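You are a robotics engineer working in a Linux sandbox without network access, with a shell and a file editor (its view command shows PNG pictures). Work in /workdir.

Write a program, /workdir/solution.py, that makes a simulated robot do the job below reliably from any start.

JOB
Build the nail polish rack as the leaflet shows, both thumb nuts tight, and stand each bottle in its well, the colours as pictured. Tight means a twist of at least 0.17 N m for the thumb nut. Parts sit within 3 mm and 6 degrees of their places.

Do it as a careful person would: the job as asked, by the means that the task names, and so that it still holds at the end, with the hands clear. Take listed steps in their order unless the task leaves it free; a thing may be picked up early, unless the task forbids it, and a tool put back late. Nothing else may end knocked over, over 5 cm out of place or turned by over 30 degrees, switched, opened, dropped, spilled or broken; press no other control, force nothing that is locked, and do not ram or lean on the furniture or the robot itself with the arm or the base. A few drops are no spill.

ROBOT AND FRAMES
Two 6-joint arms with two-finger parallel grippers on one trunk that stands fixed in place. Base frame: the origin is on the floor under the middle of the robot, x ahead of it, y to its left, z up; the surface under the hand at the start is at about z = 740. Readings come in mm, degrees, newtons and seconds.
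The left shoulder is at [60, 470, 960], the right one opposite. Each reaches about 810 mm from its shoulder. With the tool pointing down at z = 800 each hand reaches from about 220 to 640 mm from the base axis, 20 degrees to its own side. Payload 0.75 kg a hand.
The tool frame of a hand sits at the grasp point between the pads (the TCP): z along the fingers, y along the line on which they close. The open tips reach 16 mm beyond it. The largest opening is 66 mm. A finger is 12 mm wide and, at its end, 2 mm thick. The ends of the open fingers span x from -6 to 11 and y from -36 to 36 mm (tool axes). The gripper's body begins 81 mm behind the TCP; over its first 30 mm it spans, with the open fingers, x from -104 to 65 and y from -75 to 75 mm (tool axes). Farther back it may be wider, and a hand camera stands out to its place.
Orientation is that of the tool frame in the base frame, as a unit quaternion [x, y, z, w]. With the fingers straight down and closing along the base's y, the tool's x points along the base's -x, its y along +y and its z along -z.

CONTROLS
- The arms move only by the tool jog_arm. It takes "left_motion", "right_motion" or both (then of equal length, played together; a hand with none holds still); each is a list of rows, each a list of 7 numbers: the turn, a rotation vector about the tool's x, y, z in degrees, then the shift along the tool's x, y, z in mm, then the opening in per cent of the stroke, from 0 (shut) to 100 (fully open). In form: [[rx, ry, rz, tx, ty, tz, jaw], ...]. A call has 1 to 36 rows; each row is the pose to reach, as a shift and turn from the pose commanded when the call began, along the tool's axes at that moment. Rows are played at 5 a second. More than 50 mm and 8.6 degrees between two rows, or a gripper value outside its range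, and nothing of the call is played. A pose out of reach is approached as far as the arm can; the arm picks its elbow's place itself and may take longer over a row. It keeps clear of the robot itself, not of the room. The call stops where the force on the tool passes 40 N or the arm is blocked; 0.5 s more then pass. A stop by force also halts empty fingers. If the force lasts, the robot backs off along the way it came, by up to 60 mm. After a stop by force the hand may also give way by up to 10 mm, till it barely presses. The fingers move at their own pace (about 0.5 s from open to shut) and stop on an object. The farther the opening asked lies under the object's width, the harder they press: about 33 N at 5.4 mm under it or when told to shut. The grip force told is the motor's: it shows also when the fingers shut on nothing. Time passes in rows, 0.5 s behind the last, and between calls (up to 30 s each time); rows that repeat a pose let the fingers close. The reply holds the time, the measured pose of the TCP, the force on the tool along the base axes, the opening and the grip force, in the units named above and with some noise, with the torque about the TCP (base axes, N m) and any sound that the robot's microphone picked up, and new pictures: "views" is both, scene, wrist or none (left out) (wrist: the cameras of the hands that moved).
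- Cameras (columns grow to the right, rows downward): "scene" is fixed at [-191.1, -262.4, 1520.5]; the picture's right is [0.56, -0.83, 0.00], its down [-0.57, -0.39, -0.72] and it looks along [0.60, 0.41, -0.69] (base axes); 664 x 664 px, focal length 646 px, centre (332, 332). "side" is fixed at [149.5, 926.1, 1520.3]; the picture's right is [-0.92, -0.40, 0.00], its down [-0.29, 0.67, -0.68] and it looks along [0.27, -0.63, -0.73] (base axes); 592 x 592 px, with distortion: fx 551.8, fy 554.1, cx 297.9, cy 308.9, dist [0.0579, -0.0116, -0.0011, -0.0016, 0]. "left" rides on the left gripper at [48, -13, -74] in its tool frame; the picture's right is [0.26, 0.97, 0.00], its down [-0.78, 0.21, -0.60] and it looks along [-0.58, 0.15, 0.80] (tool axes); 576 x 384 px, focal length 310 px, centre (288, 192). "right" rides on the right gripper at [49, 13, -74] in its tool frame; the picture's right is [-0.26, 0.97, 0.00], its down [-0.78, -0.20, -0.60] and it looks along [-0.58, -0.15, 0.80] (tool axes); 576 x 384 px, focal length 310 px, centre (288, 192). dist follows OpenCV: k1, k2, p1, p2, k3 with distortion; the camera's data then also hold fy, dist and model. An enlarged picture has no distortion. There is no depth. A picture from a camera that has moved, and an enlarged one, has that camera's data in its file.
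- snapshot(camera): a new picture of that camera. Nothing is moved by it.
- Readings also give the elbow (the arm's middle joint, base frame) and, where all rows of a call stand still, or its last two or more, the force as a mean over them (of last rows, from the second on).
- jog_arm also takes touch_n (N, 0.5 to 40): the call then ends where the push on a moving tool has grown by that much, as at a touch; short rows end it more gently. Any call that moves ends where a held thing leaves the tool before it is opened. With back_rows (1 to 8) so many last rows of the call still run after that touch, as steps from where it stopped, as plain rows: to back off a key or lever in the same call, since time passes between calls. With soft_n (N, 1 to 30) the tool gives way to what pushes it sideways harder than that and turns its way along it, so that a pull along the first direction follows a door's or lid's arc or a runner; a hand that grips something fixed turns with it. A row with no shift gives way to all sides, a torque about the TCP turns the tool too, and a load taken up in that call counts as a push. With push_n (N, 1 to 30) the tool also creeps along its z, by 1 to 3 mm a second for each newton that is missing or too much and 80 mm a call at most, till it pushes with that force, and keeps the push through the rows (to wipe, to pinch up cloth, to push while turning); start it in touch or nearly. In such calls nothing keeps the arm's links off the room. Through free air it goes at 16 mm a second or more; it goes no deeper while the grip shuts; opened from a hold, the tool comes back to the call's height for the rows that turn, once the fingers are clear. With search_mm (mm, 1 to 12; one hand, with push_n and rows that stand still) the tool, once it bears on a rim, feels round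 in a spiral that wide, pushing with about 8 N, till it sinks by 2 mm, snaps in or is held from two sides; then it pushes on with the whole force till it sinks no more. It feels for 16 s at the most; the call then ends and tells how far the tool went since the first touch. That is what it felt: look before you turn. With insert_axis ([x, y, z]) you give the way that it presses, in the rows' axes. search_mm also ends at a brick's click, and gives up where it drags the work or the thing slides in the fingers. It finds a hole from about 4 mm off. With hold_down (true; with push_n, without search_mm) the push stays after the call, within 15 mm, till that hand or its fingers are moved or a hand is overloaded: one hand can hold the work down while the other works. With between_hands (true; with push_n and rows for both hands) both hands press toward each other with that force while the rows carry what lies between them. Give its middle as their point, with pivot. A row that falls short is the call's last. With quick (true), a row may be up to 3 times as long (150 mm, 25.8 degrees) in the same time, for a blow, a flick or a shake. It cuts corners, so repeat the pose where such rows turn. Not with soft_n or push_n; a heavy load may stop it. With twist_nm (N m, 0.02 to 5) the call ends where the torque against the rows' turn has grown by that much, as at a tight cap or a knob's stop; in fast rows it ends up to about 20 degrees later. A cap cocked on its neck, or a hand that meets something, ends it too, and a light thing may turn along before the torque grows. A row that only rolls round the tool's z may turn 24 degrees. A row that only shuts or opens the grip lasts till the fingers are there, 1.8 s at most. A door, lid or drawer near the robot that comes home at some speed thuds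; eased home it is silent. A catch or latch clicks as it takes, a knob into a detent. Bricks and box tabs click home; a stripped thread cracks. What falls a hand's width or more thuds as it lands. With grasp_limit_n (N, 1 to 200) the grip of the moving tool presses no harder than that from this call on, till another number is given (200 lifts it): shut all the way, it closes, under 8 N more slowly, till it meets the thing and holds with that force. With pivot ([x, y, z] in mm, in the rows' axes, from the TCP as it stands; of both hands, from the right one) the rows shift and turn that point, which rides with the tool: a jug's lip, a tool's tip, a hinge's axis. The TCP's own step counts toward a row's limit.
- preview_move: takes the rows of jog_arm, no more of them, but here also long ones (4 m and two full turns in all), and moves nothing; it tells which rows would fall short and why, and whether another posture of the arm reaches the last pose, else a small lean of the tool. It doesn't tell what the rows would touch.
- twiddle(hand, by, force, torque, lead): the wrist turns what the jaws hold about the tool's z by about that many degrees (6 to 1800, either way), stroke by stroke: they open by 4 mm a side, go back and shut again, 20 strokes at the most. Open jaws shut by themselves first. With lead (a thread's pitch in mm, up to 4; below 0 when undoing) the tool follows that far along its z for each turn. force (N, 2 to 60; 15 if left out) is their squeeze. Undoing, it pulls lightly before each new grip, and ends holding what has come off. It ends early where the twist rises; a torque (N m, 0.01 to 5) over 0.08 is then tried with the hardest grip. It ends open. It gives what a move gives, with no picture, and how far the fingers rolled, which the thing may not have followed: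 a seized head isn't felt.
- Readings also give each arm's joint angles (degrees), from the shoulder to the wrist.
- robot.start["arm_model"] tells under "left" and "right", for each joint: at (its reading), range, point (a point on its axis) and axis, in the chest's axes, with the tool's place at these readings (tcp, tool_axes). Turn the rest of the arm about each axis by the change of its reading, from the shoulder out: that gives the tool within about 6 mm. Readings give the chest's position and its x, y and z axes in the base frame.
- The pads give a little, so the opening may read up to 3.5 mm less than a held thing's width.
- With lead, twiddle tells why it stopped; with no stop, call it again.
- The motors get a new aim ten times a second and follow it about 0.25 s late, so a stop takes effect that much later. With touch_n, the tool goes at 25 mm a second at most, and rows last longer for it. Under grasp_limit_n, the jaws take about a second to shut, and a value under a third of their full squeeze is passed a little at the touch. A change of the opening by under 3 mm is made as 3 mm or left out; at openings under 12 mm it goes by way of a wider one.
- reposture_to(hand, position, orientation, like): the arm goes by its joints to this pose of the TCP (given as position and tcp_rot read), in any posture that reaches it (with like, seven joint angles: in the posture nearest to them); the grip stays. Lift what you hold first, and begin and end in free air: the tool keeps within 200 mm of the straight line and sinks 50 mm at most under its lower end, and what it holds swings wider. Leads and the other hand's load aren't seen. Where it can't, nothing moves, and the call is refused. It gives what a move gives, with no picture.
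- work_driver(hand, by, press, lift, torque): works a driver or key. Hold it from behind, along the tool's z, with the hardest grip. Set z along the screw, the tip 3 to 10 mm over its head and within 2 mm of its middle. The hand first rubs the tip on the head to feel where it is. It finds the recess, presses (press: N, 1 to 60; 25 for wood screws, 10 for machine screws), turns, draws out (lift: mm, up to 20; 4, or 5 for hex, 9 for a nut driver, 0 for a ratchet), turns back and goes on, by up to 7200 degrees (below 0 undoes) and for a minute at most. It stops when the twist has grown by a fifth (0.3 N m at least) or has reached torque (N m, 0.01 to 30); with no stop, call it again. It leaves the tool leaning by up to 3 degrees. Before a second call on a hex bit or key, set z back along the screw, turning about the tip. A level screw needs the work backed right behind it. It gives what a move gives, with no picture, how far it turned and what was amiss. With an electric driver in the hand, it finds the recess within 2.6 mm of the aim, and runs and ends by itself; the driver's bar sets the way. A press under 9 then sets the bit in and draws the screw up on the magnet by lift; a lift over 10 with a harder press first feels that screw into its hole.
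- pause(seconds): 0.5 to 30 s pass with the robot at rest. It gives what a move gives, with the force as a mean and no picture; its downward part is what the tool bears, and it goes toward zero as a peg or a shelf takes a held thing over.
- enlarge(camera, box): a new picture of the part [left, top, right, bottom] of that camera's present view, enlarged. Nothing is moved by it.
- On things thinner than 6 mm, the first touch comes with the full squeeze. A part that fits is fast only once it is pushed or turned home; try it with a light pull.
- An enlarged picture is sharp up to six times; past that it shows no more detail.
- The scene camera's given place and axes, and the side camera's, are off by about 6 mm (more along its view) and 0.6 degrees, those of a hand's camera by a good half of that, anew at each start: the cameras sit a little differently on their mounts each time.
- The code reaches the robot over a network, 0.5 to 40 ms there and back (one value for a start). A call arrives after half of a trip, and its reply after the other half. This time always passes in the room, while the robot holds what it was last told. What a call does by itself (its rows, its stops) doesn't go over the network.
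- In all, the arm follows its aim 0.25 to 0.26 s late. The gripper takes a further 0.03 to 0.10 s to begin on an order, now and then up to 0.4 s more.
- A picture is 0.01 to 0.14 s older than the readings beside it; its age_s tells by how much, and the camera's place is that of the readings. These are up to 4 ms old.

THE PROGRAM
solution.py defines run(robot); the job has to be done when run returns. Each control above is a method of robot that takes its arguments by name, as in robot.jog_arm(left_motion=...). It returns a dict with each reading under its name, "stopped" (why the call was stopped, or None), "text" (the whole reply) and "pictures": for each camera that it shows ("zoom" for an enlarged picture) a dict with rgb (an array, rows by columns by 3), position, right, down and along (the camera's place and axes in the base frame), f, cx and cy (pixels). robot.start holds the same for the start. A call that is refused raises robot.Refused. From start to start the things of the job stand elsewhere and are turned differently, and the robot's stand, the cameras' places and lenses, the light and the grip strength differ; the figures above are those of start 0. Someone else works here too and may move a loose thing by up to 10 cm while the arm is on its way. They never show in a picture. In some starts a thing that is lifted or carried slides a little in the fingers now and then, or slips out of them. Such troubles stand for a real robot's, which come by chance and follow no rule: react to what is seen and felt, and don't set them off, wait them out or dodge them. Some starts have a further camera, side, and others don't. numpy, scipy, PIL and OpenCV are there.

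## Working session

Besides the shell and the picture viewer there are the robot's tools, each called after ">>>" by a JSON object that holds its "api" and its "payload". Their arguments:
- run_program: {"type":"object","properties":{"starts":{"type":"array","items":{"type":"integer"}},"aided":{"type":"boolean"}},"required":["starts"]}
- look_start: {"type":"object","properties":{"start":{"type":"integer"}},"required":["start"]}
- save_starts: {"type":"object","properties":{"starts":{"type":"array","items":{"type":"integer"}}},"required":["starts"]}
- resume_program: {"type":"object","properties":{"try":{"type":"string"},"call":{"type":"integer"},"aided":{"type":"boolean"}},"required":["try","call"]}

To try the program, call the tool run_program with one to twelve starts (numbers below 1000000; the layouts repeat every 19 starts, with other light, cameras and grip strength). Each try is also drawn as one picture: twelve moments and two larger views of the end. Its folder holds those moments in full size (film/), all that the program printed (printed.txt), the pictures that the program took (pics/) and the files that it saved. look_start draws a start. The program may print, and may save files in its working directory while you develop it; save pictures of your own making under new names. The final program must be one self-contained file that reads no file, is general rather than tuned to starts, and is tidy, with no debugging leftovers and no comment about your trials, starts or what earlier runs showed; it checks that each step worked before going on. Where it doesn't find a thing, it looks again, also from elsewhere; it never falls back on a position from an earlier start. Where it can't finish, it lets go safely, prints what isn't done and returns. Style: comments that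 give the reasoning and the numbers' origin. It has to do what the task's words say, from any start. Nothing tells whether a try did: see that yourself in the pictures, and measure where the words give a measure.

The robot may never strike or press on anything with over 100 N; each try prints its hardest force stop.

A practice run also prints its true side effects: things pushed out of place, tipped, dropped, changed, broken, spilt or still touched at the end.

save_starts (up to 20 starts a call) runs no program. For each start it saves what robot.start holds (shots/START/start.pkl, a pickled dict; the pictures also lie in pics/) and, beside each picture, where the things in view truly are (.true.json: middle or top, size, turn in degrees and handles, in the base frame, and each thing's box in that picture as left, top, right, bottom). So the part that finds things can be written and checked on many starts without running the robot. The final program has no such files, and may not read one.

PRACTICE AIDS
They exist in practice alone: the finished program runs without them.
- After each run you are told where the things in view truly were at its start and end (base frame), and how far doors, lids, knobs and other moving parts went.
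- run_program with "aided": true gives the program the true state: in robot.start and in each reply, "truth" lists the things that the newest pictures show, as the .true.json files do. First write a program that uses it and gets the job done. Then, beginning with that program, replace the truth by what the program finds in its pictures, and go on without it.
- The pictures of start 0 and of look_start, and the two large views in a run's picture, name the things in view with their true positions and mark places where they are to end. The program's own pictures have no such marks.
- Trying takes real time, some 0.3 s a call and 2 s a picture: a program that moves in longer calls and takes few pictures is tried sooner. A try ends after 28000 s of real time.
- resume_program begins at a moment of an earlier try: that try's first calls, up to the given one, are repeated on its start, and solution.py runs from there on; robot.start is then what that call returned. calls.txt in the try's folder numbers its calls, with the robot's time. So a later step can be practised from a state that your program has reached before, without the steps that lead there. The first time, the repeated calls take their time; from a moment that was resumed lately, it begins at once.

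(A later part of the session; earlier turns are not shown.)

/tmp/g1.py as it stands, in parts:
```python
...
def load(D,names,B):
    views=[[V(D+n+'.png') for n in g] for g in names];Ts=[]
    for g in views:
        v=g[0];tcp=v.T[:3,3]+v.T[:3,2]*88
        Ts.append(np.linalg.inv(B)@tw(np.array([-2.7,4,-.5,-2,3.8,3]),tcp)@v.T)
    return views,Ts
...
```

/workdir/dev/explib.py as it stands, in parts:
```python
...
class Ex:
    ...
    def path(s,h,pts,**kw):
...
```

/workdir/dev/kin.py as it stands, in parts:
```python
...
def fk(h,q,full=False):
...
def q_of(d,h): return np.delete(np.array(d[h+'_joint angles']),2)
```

```bash
cd /workdir; cat dev/v0.py; cat dev/e3.py; cat dev/mont.py; cat shots/0/pics/000_scene.true.json | head -60
```

```text
"""dev-only: generic edge fitter with numeric jacobians, for measuring the parts"""
import numpy as np, cv2, json, math
from scipy.spatial.transform import Rotation as Rot
from scipy.optimize import least_squares
from PIL import Image
np.set_printoptions(suppress=True,linewidth=200,precision=2)
def pose(p=(0,0,0),R=None,yaw=0):
    T=np.eye(4);T[:3,3]=p;T[:3,:3]=Rot.from_euler('z',yaw,degrees=True).as_matrix() if R is None else R;return T
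def tw(v,c=(0,0,0)):
    R=Rot.from_rotvec(v[3:],degrees=True).as_matrix();c=np.array(c,float);return pose(c+v[:3]-R@c,R)
def ap(T,P): return P@T[:3,:3].T+T[:3,3]
class V:
    def __init__(s,f):
        s.name=f;s.rgb=np.array(Image.open(f).convert('RGB'));j=json.load(open(f[:-4]+'.json'))
        R=np.array([j['right'],j['down'],j['along']]).T;u,_,vt=np.linalg.svd(R)
        s.T=pose(j['position'],u@vt);s.f=j['f'];s.c=np.array([j['cx'],j['cy']])-.5;s.j=j
        s.im=cv2.GaussianBlur(s.rgb.astype(np.float32),(0,0),.8)
    def pr(s,P,T=None):
        X=ap(np.linalg.inv(s.T if T is None else T),P);return X[...,:2]/X[...,2:]*s.f+s.c
    def ray(s,uv,z,T=None):
        T=s.T if T is None else T
        d=T[:3,:3]@np.r_[(np.array(uv)-s.c)/s.f,1];return T[:3,3]+d*(z-T[2,3])/d[2]
def pnp(v,P,uv):
    P=np.array(P,float);uv=np.array(uv,float)
    r=least_squares(lambda x:np.r_[(v.pr(P,tw(x,P.mean(0))@v.T)-uv).ravel(),x*1e-3],np.zeros(6))
    return tw(r.x,P.mean(0))@v.T
def rectify(v,T,O,ex,ey,w,h,s=5):
    gx,gy=np.meshgrid((np.arange(w*s)+.5)/s,(np.arange(h*s)+.5)/s)
    uv=v.pr(np.array(O)+gx[...,None]*ex+gy[...,None]*ey,T).astype(np.float32)
    return cv2.remap(v.rgb,uv[...,0],uv[...,1],cv2.INTER_CUBIC)
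def line(a,b,na,nb,n=20,trim=.06):
    a=np.array(a,float);b=np.array(b,float);t=np.linspace(trim,1-trim,n)[:,None]
    return np.hstack([a+(b-a)*t,np.tile(np.r_[(b-a)/np.linalg.norm(b-a),na,nb],(n,1))])
def circ(c,r,na=(0,0,1),out=0,n=28):
    a=np.arange(n)*2*np.pi/n;u=np.c_[np.cos(a),np.sin(a),0*a]
    return np.hstack([np.array(c)+r*u,np.c_[-u[:,1],u[:,0],0*a],np.tile(na,(n,1)),u*out])
def rect(x0,x1,y0,y1,z,n=20,top=1,out=1):
    U=np.array([0,0,top]);X=np.array([out,0,0]);Y=np.array([0,out,0])
    return np.vstack([line((x0,y0,z),(x1,y0,z),U,-Y,n),line((x0,y1,z),(x1,y1,z),U,Y,n),line((x0,y0,z),(x0,y1,z),U,-X,n),line((x1,y0,z),(x1,y1,z),U,X,n)])
def sil(c,z0,z1,r0,r1,eye,n=8):
    d=eye[:2]-c;L=np.linalg.norm(d);d=d/L;out=[]
    k=np.clip((r0+(r1-r0)/(z1-z0)*(eye[2]-z0))/L,-.99,.99)
    for sg in(1,-1):
        u=k*d+sg*math.sqrt(1-k*k)*np.array([-d[1],d[0]]);e=eye-np.r_[c,z0]
        out.append(line(np.r_[c+r0*u,z0],np.r_[c+r1*u,z1],e/np.linalg.norm(e),(0,0,0),n))
    return np.vstack(out)
def match(v,E,T,rng,mask=None):
    eye=T[:3,3];d=eye-E[:,:3];d/=np.linalg.norm(d,axis=1)[:,None]
    vis=((d*E[:,6:9]).sum(1)>.05)|((d*E[:,9:12]).sum(1)>.05)
    uv=v.pr(E[:,:3],T);t=v.pr(E[:,:3]+.1*E[:,3:6],T)-uv;t/=np.linalg.norm(t,axis=1)[:,None];n=np.c_[-t[:,1],t[:,0]]
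    H,W=v.im.shape[:2];vis&=(uv[:,0]>rng)&(uv[:,1]>rng)&(uv[:,0]<W-rng)&(uv[:,1]<H-rng)
    s=np.arange(-rng-1,rng+1.01,.5);pr=0
    for k in(-2,0,2):
        q=(uv[:,None]+s[None,:,None]*n[:,None]+k*t[:,None]).astype(np.float32);pr=pr+cv2.remap(v.im,q[...,0],q[...,1],cv2.INTER_LINEAR)/3
    if mask is not None: vis&=pr.max(2).min(1)>mask
    g=np.linalg.norm(pr[:,2:]-pr[:,:-2],axis=2);s=s[1:-1]
    k=np.argmax((g*np.exp(-.5*(s/rng)**2))[:,1:-1],1)+1;i=np.arange(len(g))
    a,b,c=g[i,k-1],g[i,k],g[i,k+1];off=s[k]+.5*np.clip(.5*(a-c)/np.minimum(a-2*b+c,-1e-3),-1,1)
    vis&=(b>5)
    return vis,uv+off[:,None]*n,n
def bundle(views,Ts,model,x0,sx,rngs=(10,6,4,3,2),mask=None,st=(30,30,30,10,10,10)):
    """model(x,eye)->edges in world; every view has its own free pose (views of one group share it)"""
    x=np.array(x0,float);groups=len(views);Ts=list(Ts);nx=len(x)
    for rng in rngs:
        M=[[match(v,model(x,T[:3,3]),T,rng,mask) for v in g] for g,T in zip(views,Ts)]
        c=model(x,Ts[0][:3,3])[:,:3].mean(0)
        def res(y):
            r=[(y[:nx]-x0)/sx]
            for k,g in enumerate(views):
                T=tw(y[nx+6*k:nx+6*k+6],c)@Ts[k];E=model(y[:nx],T[:3,3]);r.append(y[nx+6*k:nx+6*k+6]/st)
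                for v,(vis,uv,n) in zip(g,M[k]): r.append(((v.pr(E[vis,:3],T)-uv[vis])*n[vis]).sum(1))
            return np.concatenate(r)
        o=least_squares(res,np.r_[x,np.zeros(6*groups)],loss='cauchy',f_scale=max(.5,rng/5),max_nfev=8)
        x=o.x[:nx];Ts=[tw(o.x[nx+6*k:nx+6*k+6],c)@Ts[k] for k in range(groups)]
    print('median res',np.median(abs(o.fun)))
    return x,Ts
def draw(v,E,T,z=1):
    im=cv2.resize(v.rgb,None,fx=z,fy=z,interpolation=cv2.INTER_CUBIC);vis,uv,n=match(v,E,T,2)
    d=T[:3,3]-E[:,:3];ok=((d*E[:,6:9]).sum(1)>0)|((d*E[:,9:12]).sum(1)>0)
    for p,o in zip(v.pr(E[ok,:3],T),vis[ok]):
        if abs(p).max()<3000: cv2.circle(im,tuple(int(a) for a in np.round(((p+.5)*z-.5)*8)),6,(0,255,0) if o else (255,0,0),-1,cv2.LINE_AA,3)
    return im
import time,os
def main(e):
    t=time.time()
    b=np.array([x for x in e.last['truth'] if x['name']=='rack base'][0]['centre'])
    park={'left':[300,480,1020],'right':[300,-480,1020]}
    rng=np.random.default_rng(1)
    e.go('right',park['right'],down(0),step=45)
    for h in('left','right'):
        s=SG[h];sh=np.array([60,-470*s]);az=np.degrees(np.arctan2(*(b[:2]-sh)[::-1]))
        n=0
        while n<13:
            yaw=az+rng.uniform(-60,60);tilt=rng.choice([0,0,-15,-30,10]);R=down(yaw,tilt)
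            look=R@[-.4,0,.9];p=b+rng.uniform(-30,30,3)*[1,1,0]-look*rng.uniform(150,300)
            q=ik(h,p,R)
            if q is None or q[2]<38 or q[4]<15 or p[2]<900 or p[0]<230 or p[0]>480: continue
            if any(ik(h,e.cmd[h][0]*(1-k)+p*k,e.cmd[h][1]@Rot.from_rotvec(Rot.from_matrix(e.cmd[h][1].T@R).as_rotvec()*k).as_matrix()) is None for k in np.linspace(0,1,9)): continue
            n+=1
            e.go(h,p,R,step=45,hold=4,views='wrist')
            if n in(3,8):
                for sg in(1,-1):
                    e.path(h,[fk(h,q+sg*np.array([2,-3,-2,3,3,3]))]*3+[fk(h,q)]*6,views='wrist')
        e.go(h,park[h],down(0),step=45)
    if abs(b[0]-482)<3:
        e.go('left',[400,330,950],down(-90),step=45)
        cam=e.last; 
        S=e.r.start['pictures']['scene']
        def box(p,w):
            d=np.array(p)-S['position'];u=S['cx']+S['f']*(d@S['right'])/(d@S['along']);v=S['cy']+S['f']*(d@S['down'])/(d@S['along'])
            return [int(max(0,u-w)),int(max(0,v-w)),int(min(664,u+w)),int(min(664,v+w))]
        for y,ti,j in((-80,0,100),(10,0,100),(10,0,25),(-80,-40,25),(100,0,25)):
            e.jaw['left']=j;e.go('left',[450,250,930],down(y,ti),step=45)
            e.call('enlarge',camera='scene',box=box(e.cmd['left'][0]-e.cmd['left'][1][:,2]*80,130))
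    print(time.time()-t)
import sys
from PIL import Image, ImageDraw
def mont(files,out,cols=2,scale=1.0):
    ims=[Image.open(f).convert('RGB') if isinstance(f,str) else Image.fromarray(f) for f in files]
    ims=[i.resize((int(i.width*scale),int(i.height*scale)),Image.LANCZOS) for i in ims]
    w=max(i.width for i in ims);h=max(i.height for i in ims)
    W=Image.new('RGB',(w*cols,h*((len(ims)+cols-1)//cols)))
    for k,i in enumerate(ims):
        if isinstance(files[k],str): ImageDraw.Draw(i).text((3,3),files[k].split('/')[-1],fill=(255,255,0))
        W.paste(i,(k%cols*w,k//cols*h))
    W.save(out)
if __name__=='__main__': mont(sys.argv[4:],sys.argv[1],int(sys.argv[2]),float(sys.argv[3]))
{"time_s": 0.0, "things": [{"name": "rack base", "centre": [346.0, 21.0, 751.0], "size": [230.0, 165.0, 22.0], "yaw": 7.0, "tilt": 0, "foot_top_z": [740.0, 762.0], "box": [292, 352, 457, 509]}, {"name": "stepped rack side", "centre": [362.0, 339.0, 804.0], "size": [12.0, 96.0, 117.0], "yaw": -107.0, "tilt": 0, "foot_top_z": [746.0, 863.0], "box": [194, 275, 248, 344]}, {"name": "rack tier", "centre": [432.0, 644.0, 749.0], "size": [220.0, 44.0, 18.0], "yaw": 16.0, "tilt": 0, "foot_top_z": [740.0, 758.0], "box": [88, 216, 167, 291]}, {"name": "stepped rack side", "centre": [342.0, 276.0, 804.0], "size": [12.0, 96.0, 117.0], "yaw": -107.0, "tilt": 0, "foot_top_z": [746.0, 863.0], "box": [215, 296, 271, 368]}, {"name": "rack tier", "centre": [461.0, 505.0, 749.0], "size": [220.0, 44.0, 18.0], "yaw": -166.0, "tilt": 0, "foot_top_z": [740.0, 758.0], "box": [151, 231, 229, 311]}, {"name": "red nail polish", "centre": [475.0, -173.0, 779.0], "size": [29.0, 29.0, 78.0], "yaw": -106.0, "tilt": 0, "foot_top_z": [740.0, 818.0], "box": [524, 392, 551, 437]}, {"name": "pink nail polish", "centre":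 [378.0, -121.0, 779.0], "size": [29.0, 29.0, 78.0], "yaw": 0.0, "tilt": 0, "foot_top_z": [740.0, 818.0], "box": [464, 421, 488, 466]}, {"name": "white nail polish", "centre": [237.0, 217.0, 779.0], "size": [29.0, 29.0, 78.0], "yaw": 38.0, "tilt": 0, "foot_top_z": [740.0, 818.0], "box": [218, 379, 240, 423]}, {"name": "orange nail polish", "centre": [336.0, -194.0, 779.0], "size": [29.0, 29.0, 78.0], "yaw": 9.0, "tilt": 0, "foot_top_z": [740.0, 818.0], "box": [499, 468, 527, 514]}, {"name": "yellow nail polish", "centre": [431.0, -241.0, 779.0], "size": [29.0, 29.0, 78.0], "yaw": 22.0, "tilt": 0, "foot_top_z": [740.0, 818.0], "box": [557, 435, 588, 481]}, {"name": "green nail polish", "centre": [595.0, -163.0, 779.0], "size": [29.0, 29.0, 78.0], "yaw": 95.0, "tilt": 0, "foot_top_z": [740.0, 818.0], "box": [547, 341, 573, 384]}, {"name": "blue nail polish", "centre": [458.0, -118.0, 779.0], "size": [29.0, 29.0, 78.0], "yaw": 22.0, "tilt": 0, "foot_top_z": [740.0, 818.0], "box": [486, 383, 509, 428]}, {"name": "purple nail polish", "centre": [538.0, -57.0, 779.0], "size": [29.0, 29.0, 78.0], "yaw": 121.0, "tilt": 0, "foot_top_z": [740.0, 818.0], "box": [472, 335, 494, 378]}, {"name": "black nail polish", "centre": [587.0, 47.0, 779.0], "size": [29.0, 29.0, 78.0], "yaw": -43.0, "tilt": 0, "foot_top_z": [740.0, 818.0], "box": [430, 311, 443, 335]}, {"name": "thumb nut", "centre": [398.0, 158.0, 746.0], "size": [25.0, 25.0, 13.0], "yaw": 147.0, "tilt": 0, "foot_top_z": [740.0, 753.0], "box": [315, 358, 330, 372]}, {"name": "thumb nut", "centre": [350.0, 159.0, 746.0], "size": [25.0, 25.0, 13.0], "yaw": 74.0, "tilt": 0, "foot_top_z": [740.0, 753.0], "box": [297, 375, 313, 390]}]}
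```

```bash
cd /workdir; python3 dev/mont.py /tmp/m.png 3 0.8 runs/007_start16/pics/*_zoom.png; python3 dev/mont.py /tmp/m2.png 4 0.6 runs/007_start16/pics/0[01]*_left.png; cat runs/007_start16/printed.txt | tail -5; ls runs/007_start16
```

```text
134.45574069023132
calls.txt
film
film.png
log.pkl
pics
printed.txt
solution.py
```

View /tmp/m.png

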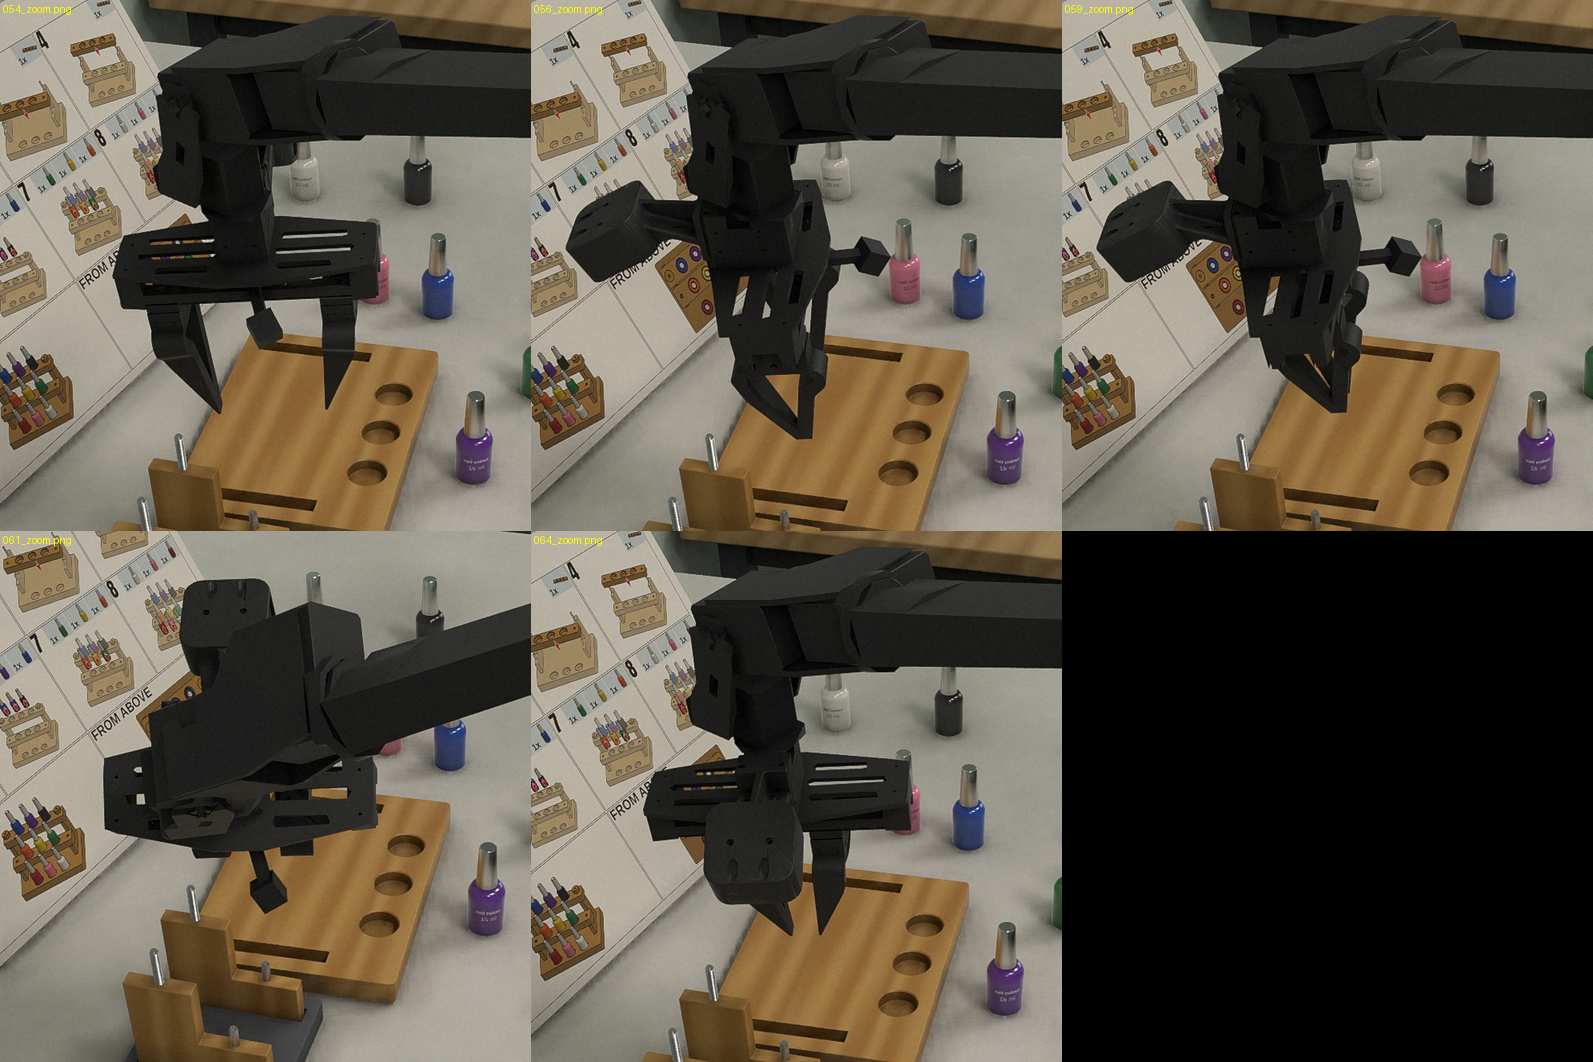

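View /tmp/m2.png

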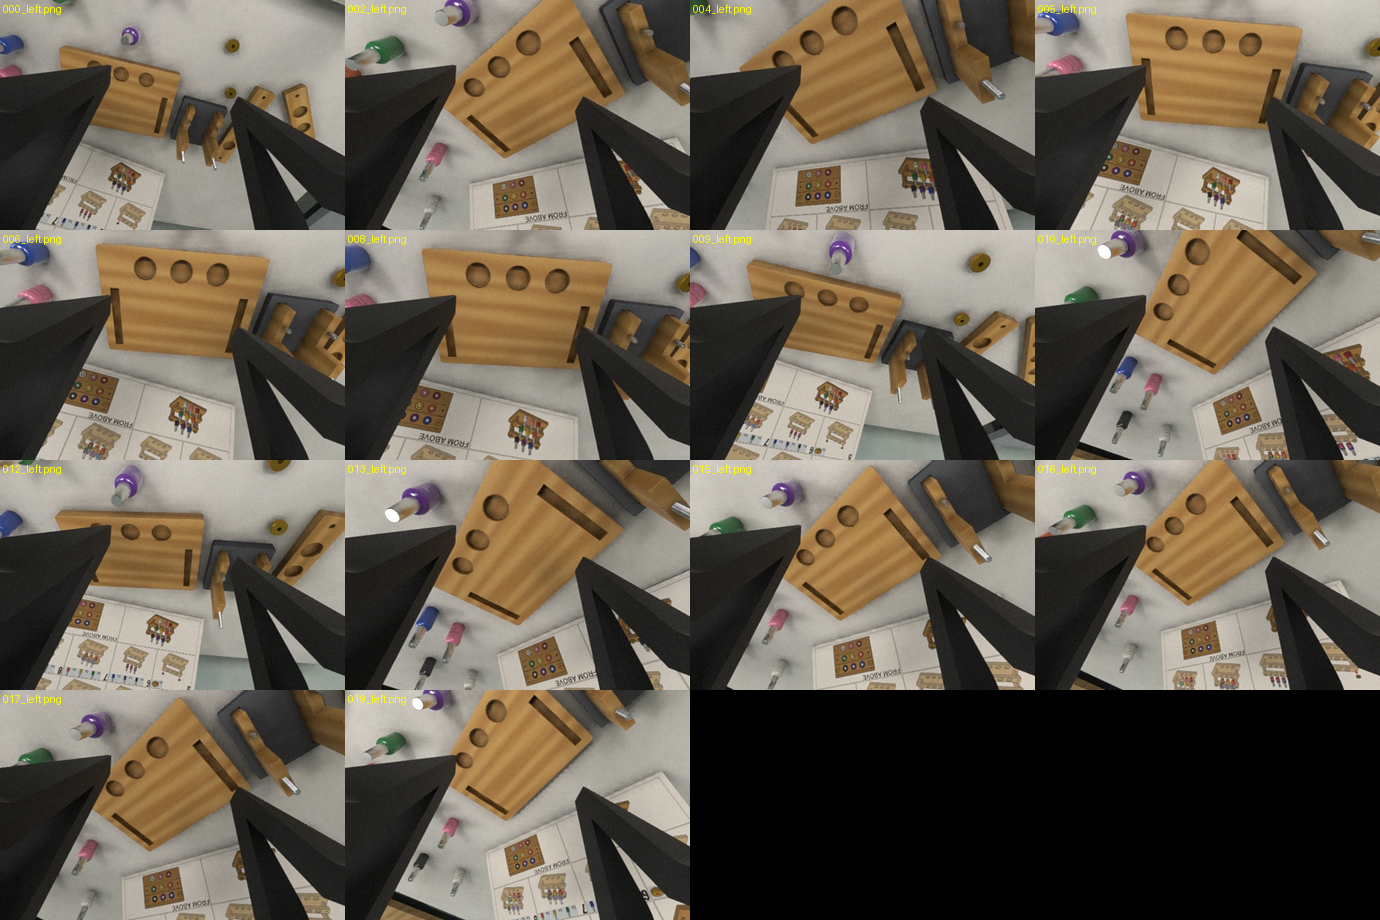

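View /workdir/start0/pics/000_scene.png

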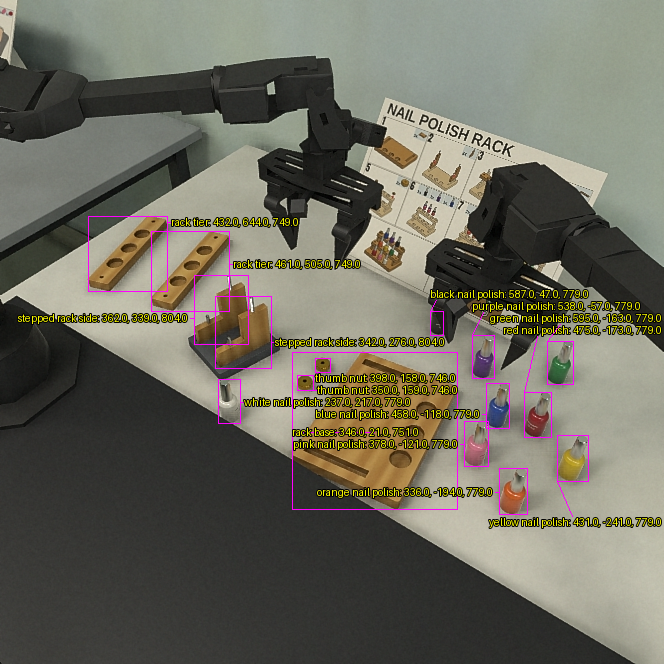

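```bash
cd /workdir; cat > dev/lay.py <<'E'
import json,glob,numpy as np,cv2
def truth(s):
    out=[]
    for k in (s%19,s%19+19):
      for f in glob.glob(f'/workdir/shots/{k}/pics/*.true.json'):
        for t in json.load(open(f))['things']:
            if not any(o['name']==t['name'] and np.hypot(*(np.array(o['centre'])-t['centre'])[:2])<5 for o in out): out.append(t)
    return out
COL={'red':(220,0,0),'pink':(255,130,180),'white':(200,200,200),'orange':(255,130,0),'yellow':(230,220,0),'green':(0,160,0),'blue':(0,0,255),'purple':(130,0,200),'black':(0,0,0)}
if __name__=='__main__':
  S=.3;ims=[]
  for s in range(19):
    im=np.full((int(620*S),int(1300*S),3),255,np.uint8)
    P=lambda x,y:(int((720-y)*S),int((760-x)*S))
    for y in(470,-470):
        cv2.circle(im,P(60,y),int(572*S),(150,150,255),1);cv2.circle(im,P(60,y),int(660*S),(220,220,220),1)
    T=truth(s)
    for t in T:
        c=np.array(t['centre'][:2]);a=np.radians(t['yaw']);R=np.array([[np.cos(a),-np.sin(a)],[np.sin(a),np.cos(a)]])
        n=t['name']
        if 'polish' in n: cv2.circle(im,P(*c),int(15*S)+1,COL[n.split()[0]],-1)
        elif 'nut' in n: cv2.circle(im,P(*c),int(12*S)+1,(120,100,0),2)
        else:
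            w,h=t['size'][:2];cv2.polylines(im,[np.array([P(*(c+R@[i*w/2,j*h/2])) for i,j in((1,1),(1,-1),(-1,-1),(-1,1))])],True,(150,90,20),1)
            if 'base' in n:
                for x in(-95,95): cv2.circle(im,P(*(c+R@[x,45.5])),2,(255,0,0),-1)
                for x in(-50,0,50): cv2.circle(im,P(*(c+R@[x,-57])),4,(150,90,20),1)
    cv2.putText(im,f'{s} n={len(T)}',(3,14),0,.45,(0,0,0));im[-1]=0;im[:,-1]=0;ims.append(im)
  ims.append(ims[0]*0+255)
  cv2.imwrite('/tmp/m.png',np.vstack([np.hstack(ims[i*4:i*4+4]) for i in range(5)])[...,::-1])
E
python3 dev/lay.py
```

```text
(no output)
```

View /tmp/m.png

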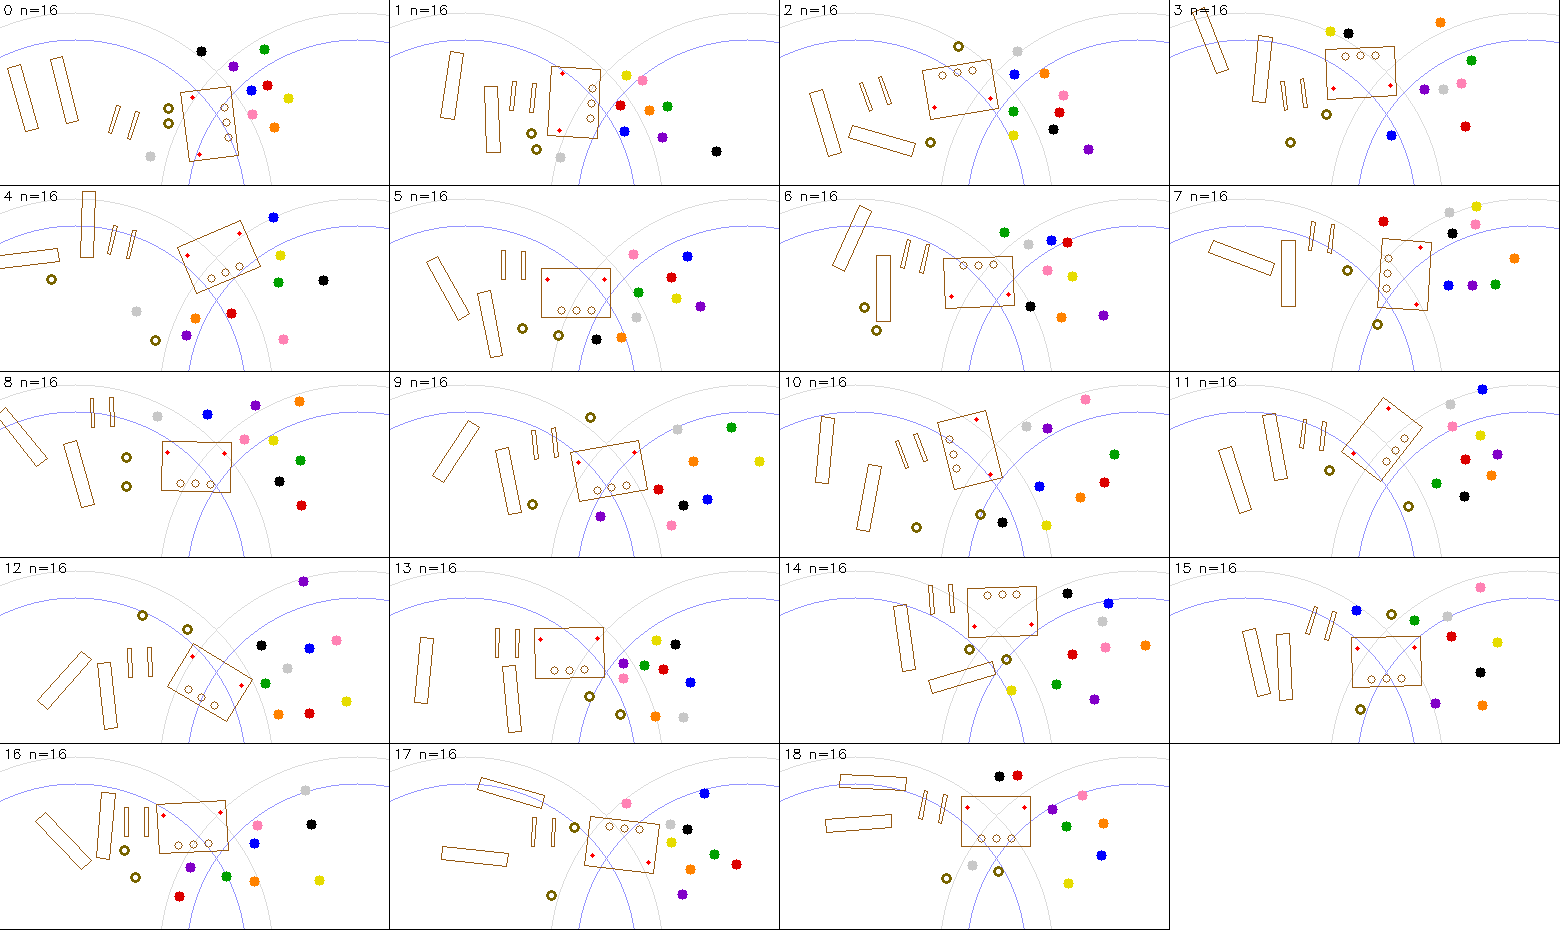

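```bash
cd /workdir; python3 dev/mont.py /tmp/m.png 5 0.55 $(for i in 1 3 4 7 9 11 14 18 20 22 25 27 30 33 36; do echo shots/$i/pics/000_scene.png; done)
```

```text
(no output)
```

View /tmp/m.png

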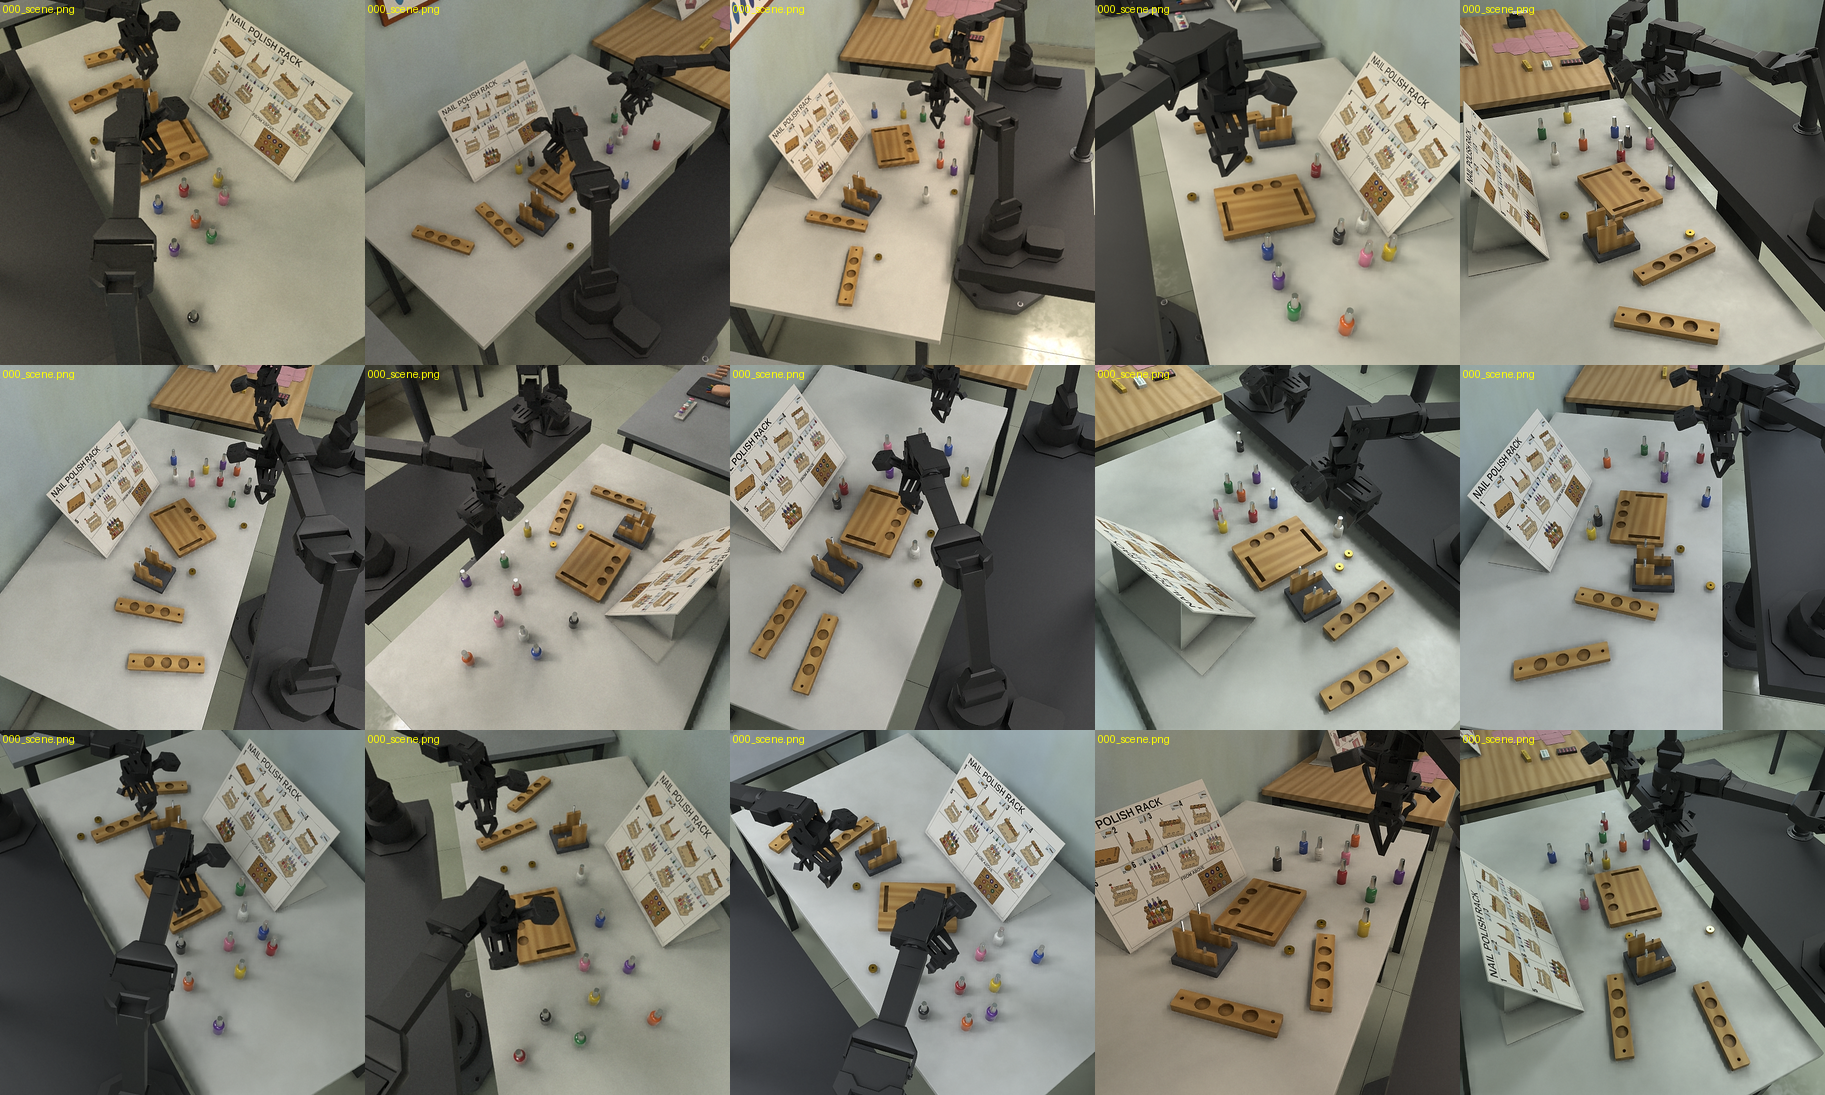

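```bash
cd /workdir; ls runs/005_start16/pics | tail -14; python3 - <<'E'
import pickle,cv2,numpy as np
L=pickle.load(open('runs/005_start16/log.pkl','rb'))
for i,(n,a,d,c) in enumerate(L):
    if i>=119: print(i,n,d.get('left_opening'),list(d['pics']))
ims=[]
for f in ('runs/007_start16/pics/000_left.png','runs/005_start16/pics/121_left.png','runs/005_start16/pics/123_left.png','runs/007_start16/pics/000_right.png'):
    im=cv2.imread(f).astype(float)/255
    ims.append(cv2.resize((im**.55*255).astype(np.uint8),None,fx=1.5,fy=1.5,interpolation=cv2.INTER_CUBIC))
cv2.imwrite('/tmp/m.png',np.vstack([np.hstack(ims[:2]),np.hstack(ims[2:])]))
E
```

```text
114_zoom.json
114_zoom.png
117_left.json
117_left.png
118_zoom.json
118_zoom.png
121_left.json
121_left.png
122_left.json
122_left.png
123_left.json
123_left.png
124_left.json
124_left.png
```

View /tmp/m.png

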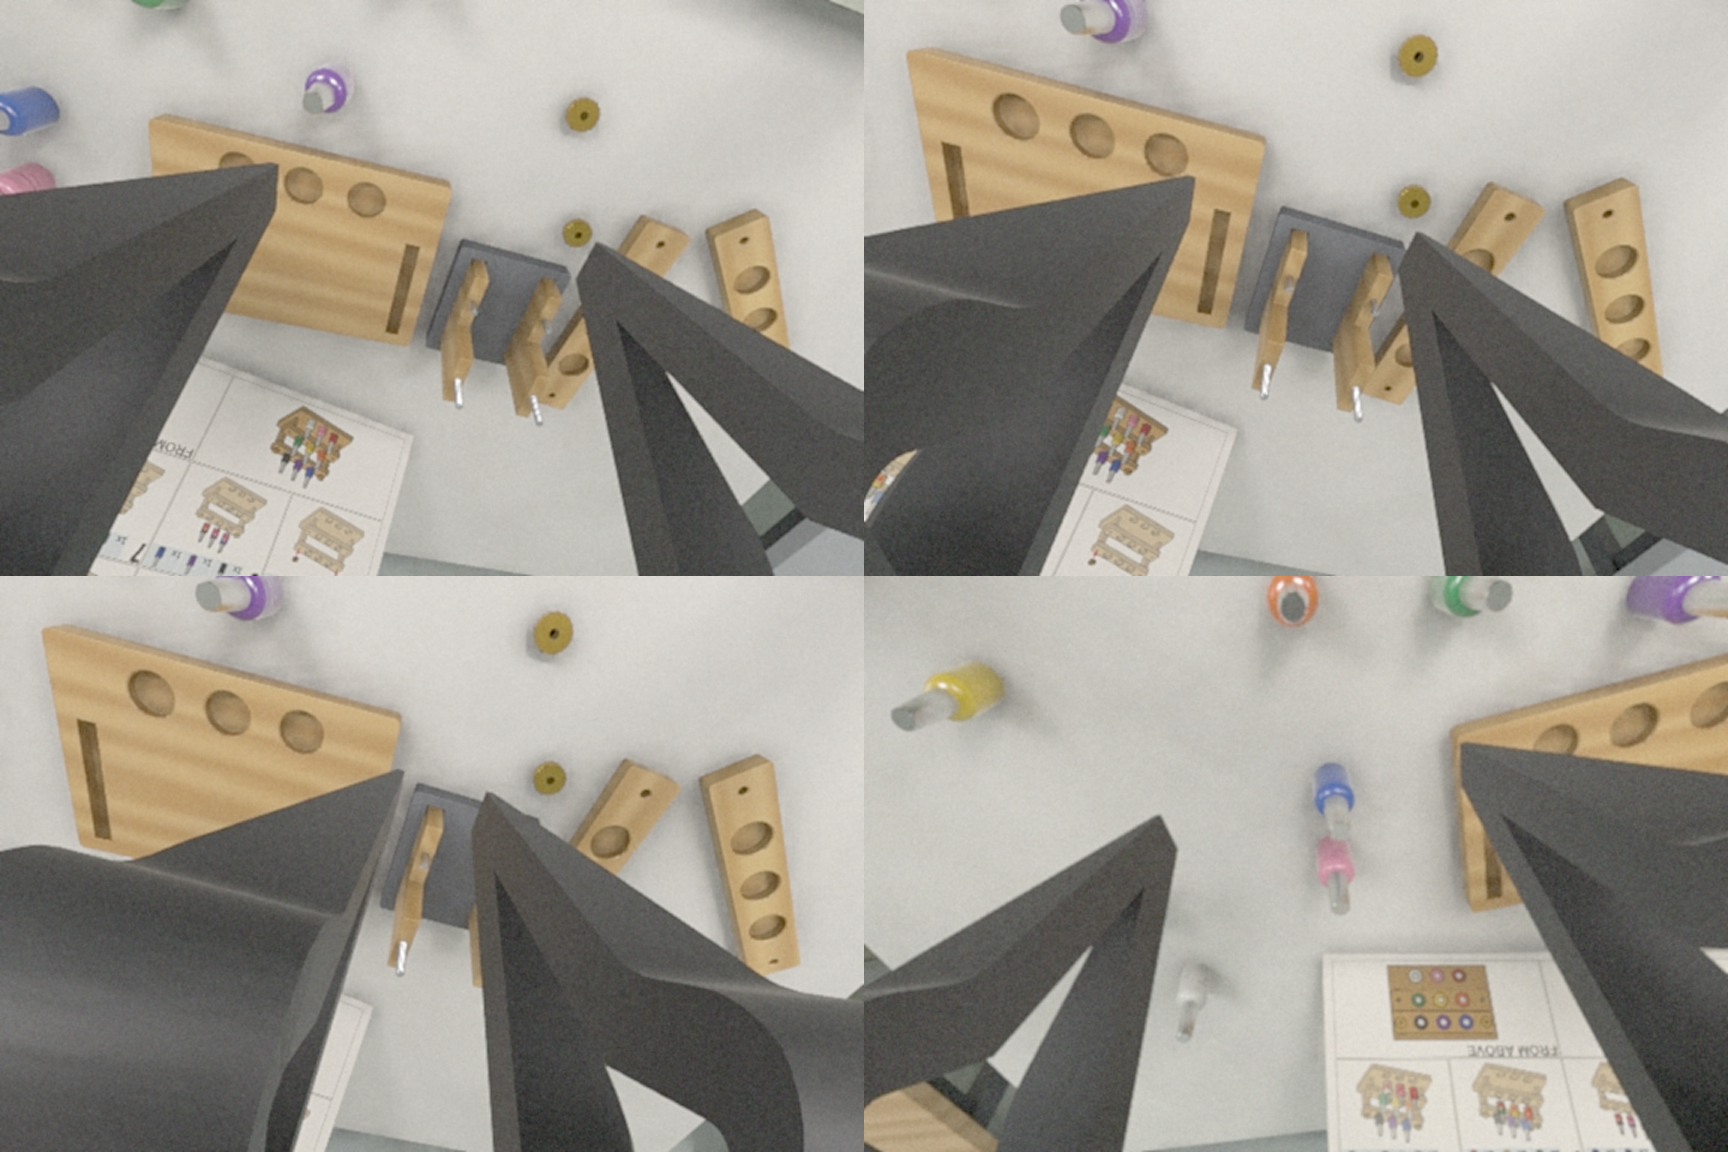

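```bash
cd /workdir; cat > /tmp/a.py <<'E'
import pickle,sys,json,numpy as np
sys.path.insert(0,'dev');from kin import *
np.set_printoptions(suppress=True,linewidth=200,precision=2)
E=[];M=[]
for s in range(38):
    d=pickle.load(open(f'shots/{s}/start.pkl','rb'))
    for h in('left','right'):
        p,R=fk(h,q_of(d,h));Rr=Rot.from_quat(d[h+'_tcp_rot']).as_matrix();E.append(np.r_[p-d[h+'_position'],Rot.from_matrix(R@Rr.T).as_rotvec(degrees=True)])
        c=d['pictures'][h];M.append(np.r_[Rr.T@(np.array(c['position'])-d[h+'_position']),c['f'],c['cx'],c['cy'],Rr.T@c['along']*100,c['rgb'].shape[:2]])
    if s in(0,):print(d['arm_model']['left']);print(d.keys());print({k:v for k,v in d['pictures']['left'].items() if k!='rgb'});print({k:v for k,v in d['pictures']['side'].items() if k!='rgb'})
    z={t['foot_top_z'][0] for t in json.load(open(f'shots/{s}/pics/000_scene.true.json'))['things']}
    if z-{740,746}:print(s,z)
print(abs(np.array(E)).max(0));M=np.array(M);print(M[::2].min(0),M[::2].max(0),M[1::2].min(0),M[1::2].max(0),sep='\n')
for s in range(0,38,3):
    d=pickle.load(open(f'shots/{s}/start.pkl','rb'));print(d['left_position'],d['right_position'],d['chest position'],'dist' in d['pictures']['scene'],'dist' in d['pictures']['left'])
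E
python3 /tmp/a.py
```

```text
{'at': [52.15, 18.3, 0.0, 69.3, -0.02, 93.21, 52.01], 'range': [[-175.0, 175.0], [-104.0, 70.0], [0.0, 0.0], [2.0, 178.0], [-175.0, 175.0], [-105.0, 126.0], [-175.0, 175.0]], 'point': [[60.0, 470.0, -48.0], [60.0, 470.0, 0.0], [60.0, 470.0, 0.0], [152.5, 351.0, 266.1], [275.1, 193.2, 274.5], [336.4, 114.3, 278.7], [335.5, 115.5, 173.9]], 'axis': [[0.0, 0.0, -1.0], [0.7897, 0.6135, 0.0], [0.0, 0.0, 0.0], [0.7897, 0.6135, 0.0], [-0.613, 0.789, -0.0418], [0.7897, 0.6136, 0.0004], [0.0085, -0.0115, 0.9999]], 'slides': [False, False, False, False, False, False, False], 'tcp': [334.8, 116.6, 78.9], 'tool_axes': [[-1.0, 0.0016, 0.0077], [0.0017, 0.9999, 0.0115], [-0.0077, 0.0115, -0.9999]]}
dict_keys(['stopped', 'text', 'time', 'left_position', 'left_tcp_rot', 'left_contact_force', 'left_ft_torque', 'left_opening', 'left_gripper_force', 'left_joint angles', 'left_elbow', 'right_position', 'right_tcp_rot', 'right_contact_force', 'right_ft_torque', 'right_opening', 'right_gripper_force', 'right_joint angles', 'right_elbow', 'chest position', 'chest axes', 'pictures', 'arm_model'])
{'position': array([ 286.6,  103.1, 1112.8]), 'right': array([-0.25,  0.97,  0.01]), 'down': array([0.78, 0.2 , 0.59]), 'along': array([ 0.57,  0.16, -0.8 ]), 'f': 309.6, 'cx': 288.0, 'cy': 192.0, 'age_s': 0.038}
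{'position': array([ 149.5,  926.1, 1520.3]), 'right': array([-0.92, -0.4 ,  0.  ]), 'down': array([-0.29,  0.67, -0.68]), 'along': array([ 0.27, -0.63, -0.73]), 'f': 551.8, 'cx': 297.9, 'cy': 308.9, 'fy': 554.1, 'dist': array([ 0.06, -0.01, -0.  , -0.  ,  0.  ]), 'model': 'radial', 'age_s': 0.065}
[0.71 0.54 0.65 0.14 0.2  0.2 ]
[ 47.94 -13.41 -74.24 309.6  288.   192.   -57.91  15.17  80.08 384.   576.  ]
[ 49.01 -12.26 -73.47 309.6  288.   192.   -57.42  15.51  80.41 384.   576.  ]
[ 46.78  11.9  -75.09 309.6  288.   192.   -57.9  -15.48  80.11 384.   576.  ]
[ 49.35  13.65 -72.71 309.6  288.   192.   -57.49 -14.99  80.38 384.   576.  ]
[334.8, 116.6, 1038.8] [337.6, -106.2, 997.8] [-0.2, 0.1, 959.9] False False
[390.0, 237.1, 1008.9] [344.0, -83.6, 1021.6] [-0.1, -0.1, 960.0] False False
[379.9, 175.0, 998.2] [268.0, -111.2, 1067.4] [0.1, 0.1, 960.1] False False
[343.6, 86.4, 1042.2] [361.2, -210.0, 978.5] [0.1, 0.2, 959.9] False False
[348.5, 60.9, 978.7] [355.4, -220.5, 1037.6] [-0.2, 0.1, 960.0] False False
[349.9, 52.9, 1013.8] [419.7, -262.0, 999.1] [-0.1, 0.1, 959.9] False False
[348.4, 63.6, 999.1] [384.3, -260.0, 1010.2] [-0.1, 0.0, 959.7] False False
[355.3, 221.0, 1043.4] [334.1, -116.5, 1049.9] [-0.0, -0.0, 959.9] False False
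[384.7, 163.2, 982.9] [378.0, -178.5, 998.7] [-0.0, 0.1, 960.1] False False
[350.1, 230.0, 1015.5] [331.5, -125.2, 998.9] [0.1, -0.0, 960.2] False False
[282.3, 66.7, 1062.9] [339.3, -245.2, 1056.7] [-0.0, 0.2, 960.0] False False
[279.6, 76.7, 1068.1] [384.4, -269.8, 1038.3] [-0.1, 0.1, 960.2] False False
[344.5, 81.7, 998.3] [363.8, -205.8, 1036.0] [-0.1, -0.0, 959.9] False False
```

```bash
cd /workdir; cat > /tmp/a.py <<'E'
import pickle,sys,json,numpy as np
sys.path.insert(0,'dev');from kin import *
np.set_printoptions(suppress=True,linewidth=200,precision=3)
for run in('007_start16','007_start5'):
  L=pickle.load(open(f'runs/{run}/log.pkl','rb'))
  for h in('left','right'):
    M=[]
    for n,a,d,c in L:
        if h in d['pics']:
            c=d['pics'][h];Rr=Rot.from_quat(d[h+'_tcp_rot']).as_matrix();C=Rr.T@np.array([c['right'],c['down'],c['along']]).T
            M.append(np.r_[Rr.T@(np.array(c['position'])-d[h+'_position']),Rot.from_matrix(C).as_euler('xyz',degrees=True),fk(h,q_of(d,h))[0]-d[h+'_position']])
    print(h,np.mean(M,0),np.std(M,0))
print(repr(c['right']),c['right'].tolist(),d['left_tcp_rot'],d['left_position'])
print(L[3][2]['text'][:1500])
E
python3 /tmp/a.py
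```

```text
left [ 48.379 -12.912 -73.819 -36.604   0.027  75.165  -0.108   0.113  -0.148] [0.147 0.19  0.155 0.041 0.062 0.043 0.248 0.238 0.352]
right [ 48.11   13.058 -74.4   -36.66    0.027 104.844  -0.024  -0.053  -0.098] [0.234 0.201 0.156 0.047 0.044 0.052 0.256 0.259 0.322]
left [ 48.856 -12.858 -73.809 -36.654  -0.024  75.11   -0.154   0.054  -0.167] [0.173 0.269 0.15  0.055 0.061 0.042 0.252 0.214 0.27 ]
right [ 48.805  12.573 -74.782 -36.592  -0.003 104.778  -0.053  -0.104  -0.106] [0.314 0.269 0.204 0.043 0.043 0.037 0.241 0.215 0.401]Traceback (most recent call last):
  File "/tmp/a.py", line 13, in <module>
    print(repr(c['right']),c['right'].tolist(),d['left_tcp_rot'],d['left_position'])
                           ^^^^^^^^^^^^^^^^^
AttributeError: 'tuple' object has no attribute 'tolist'
```

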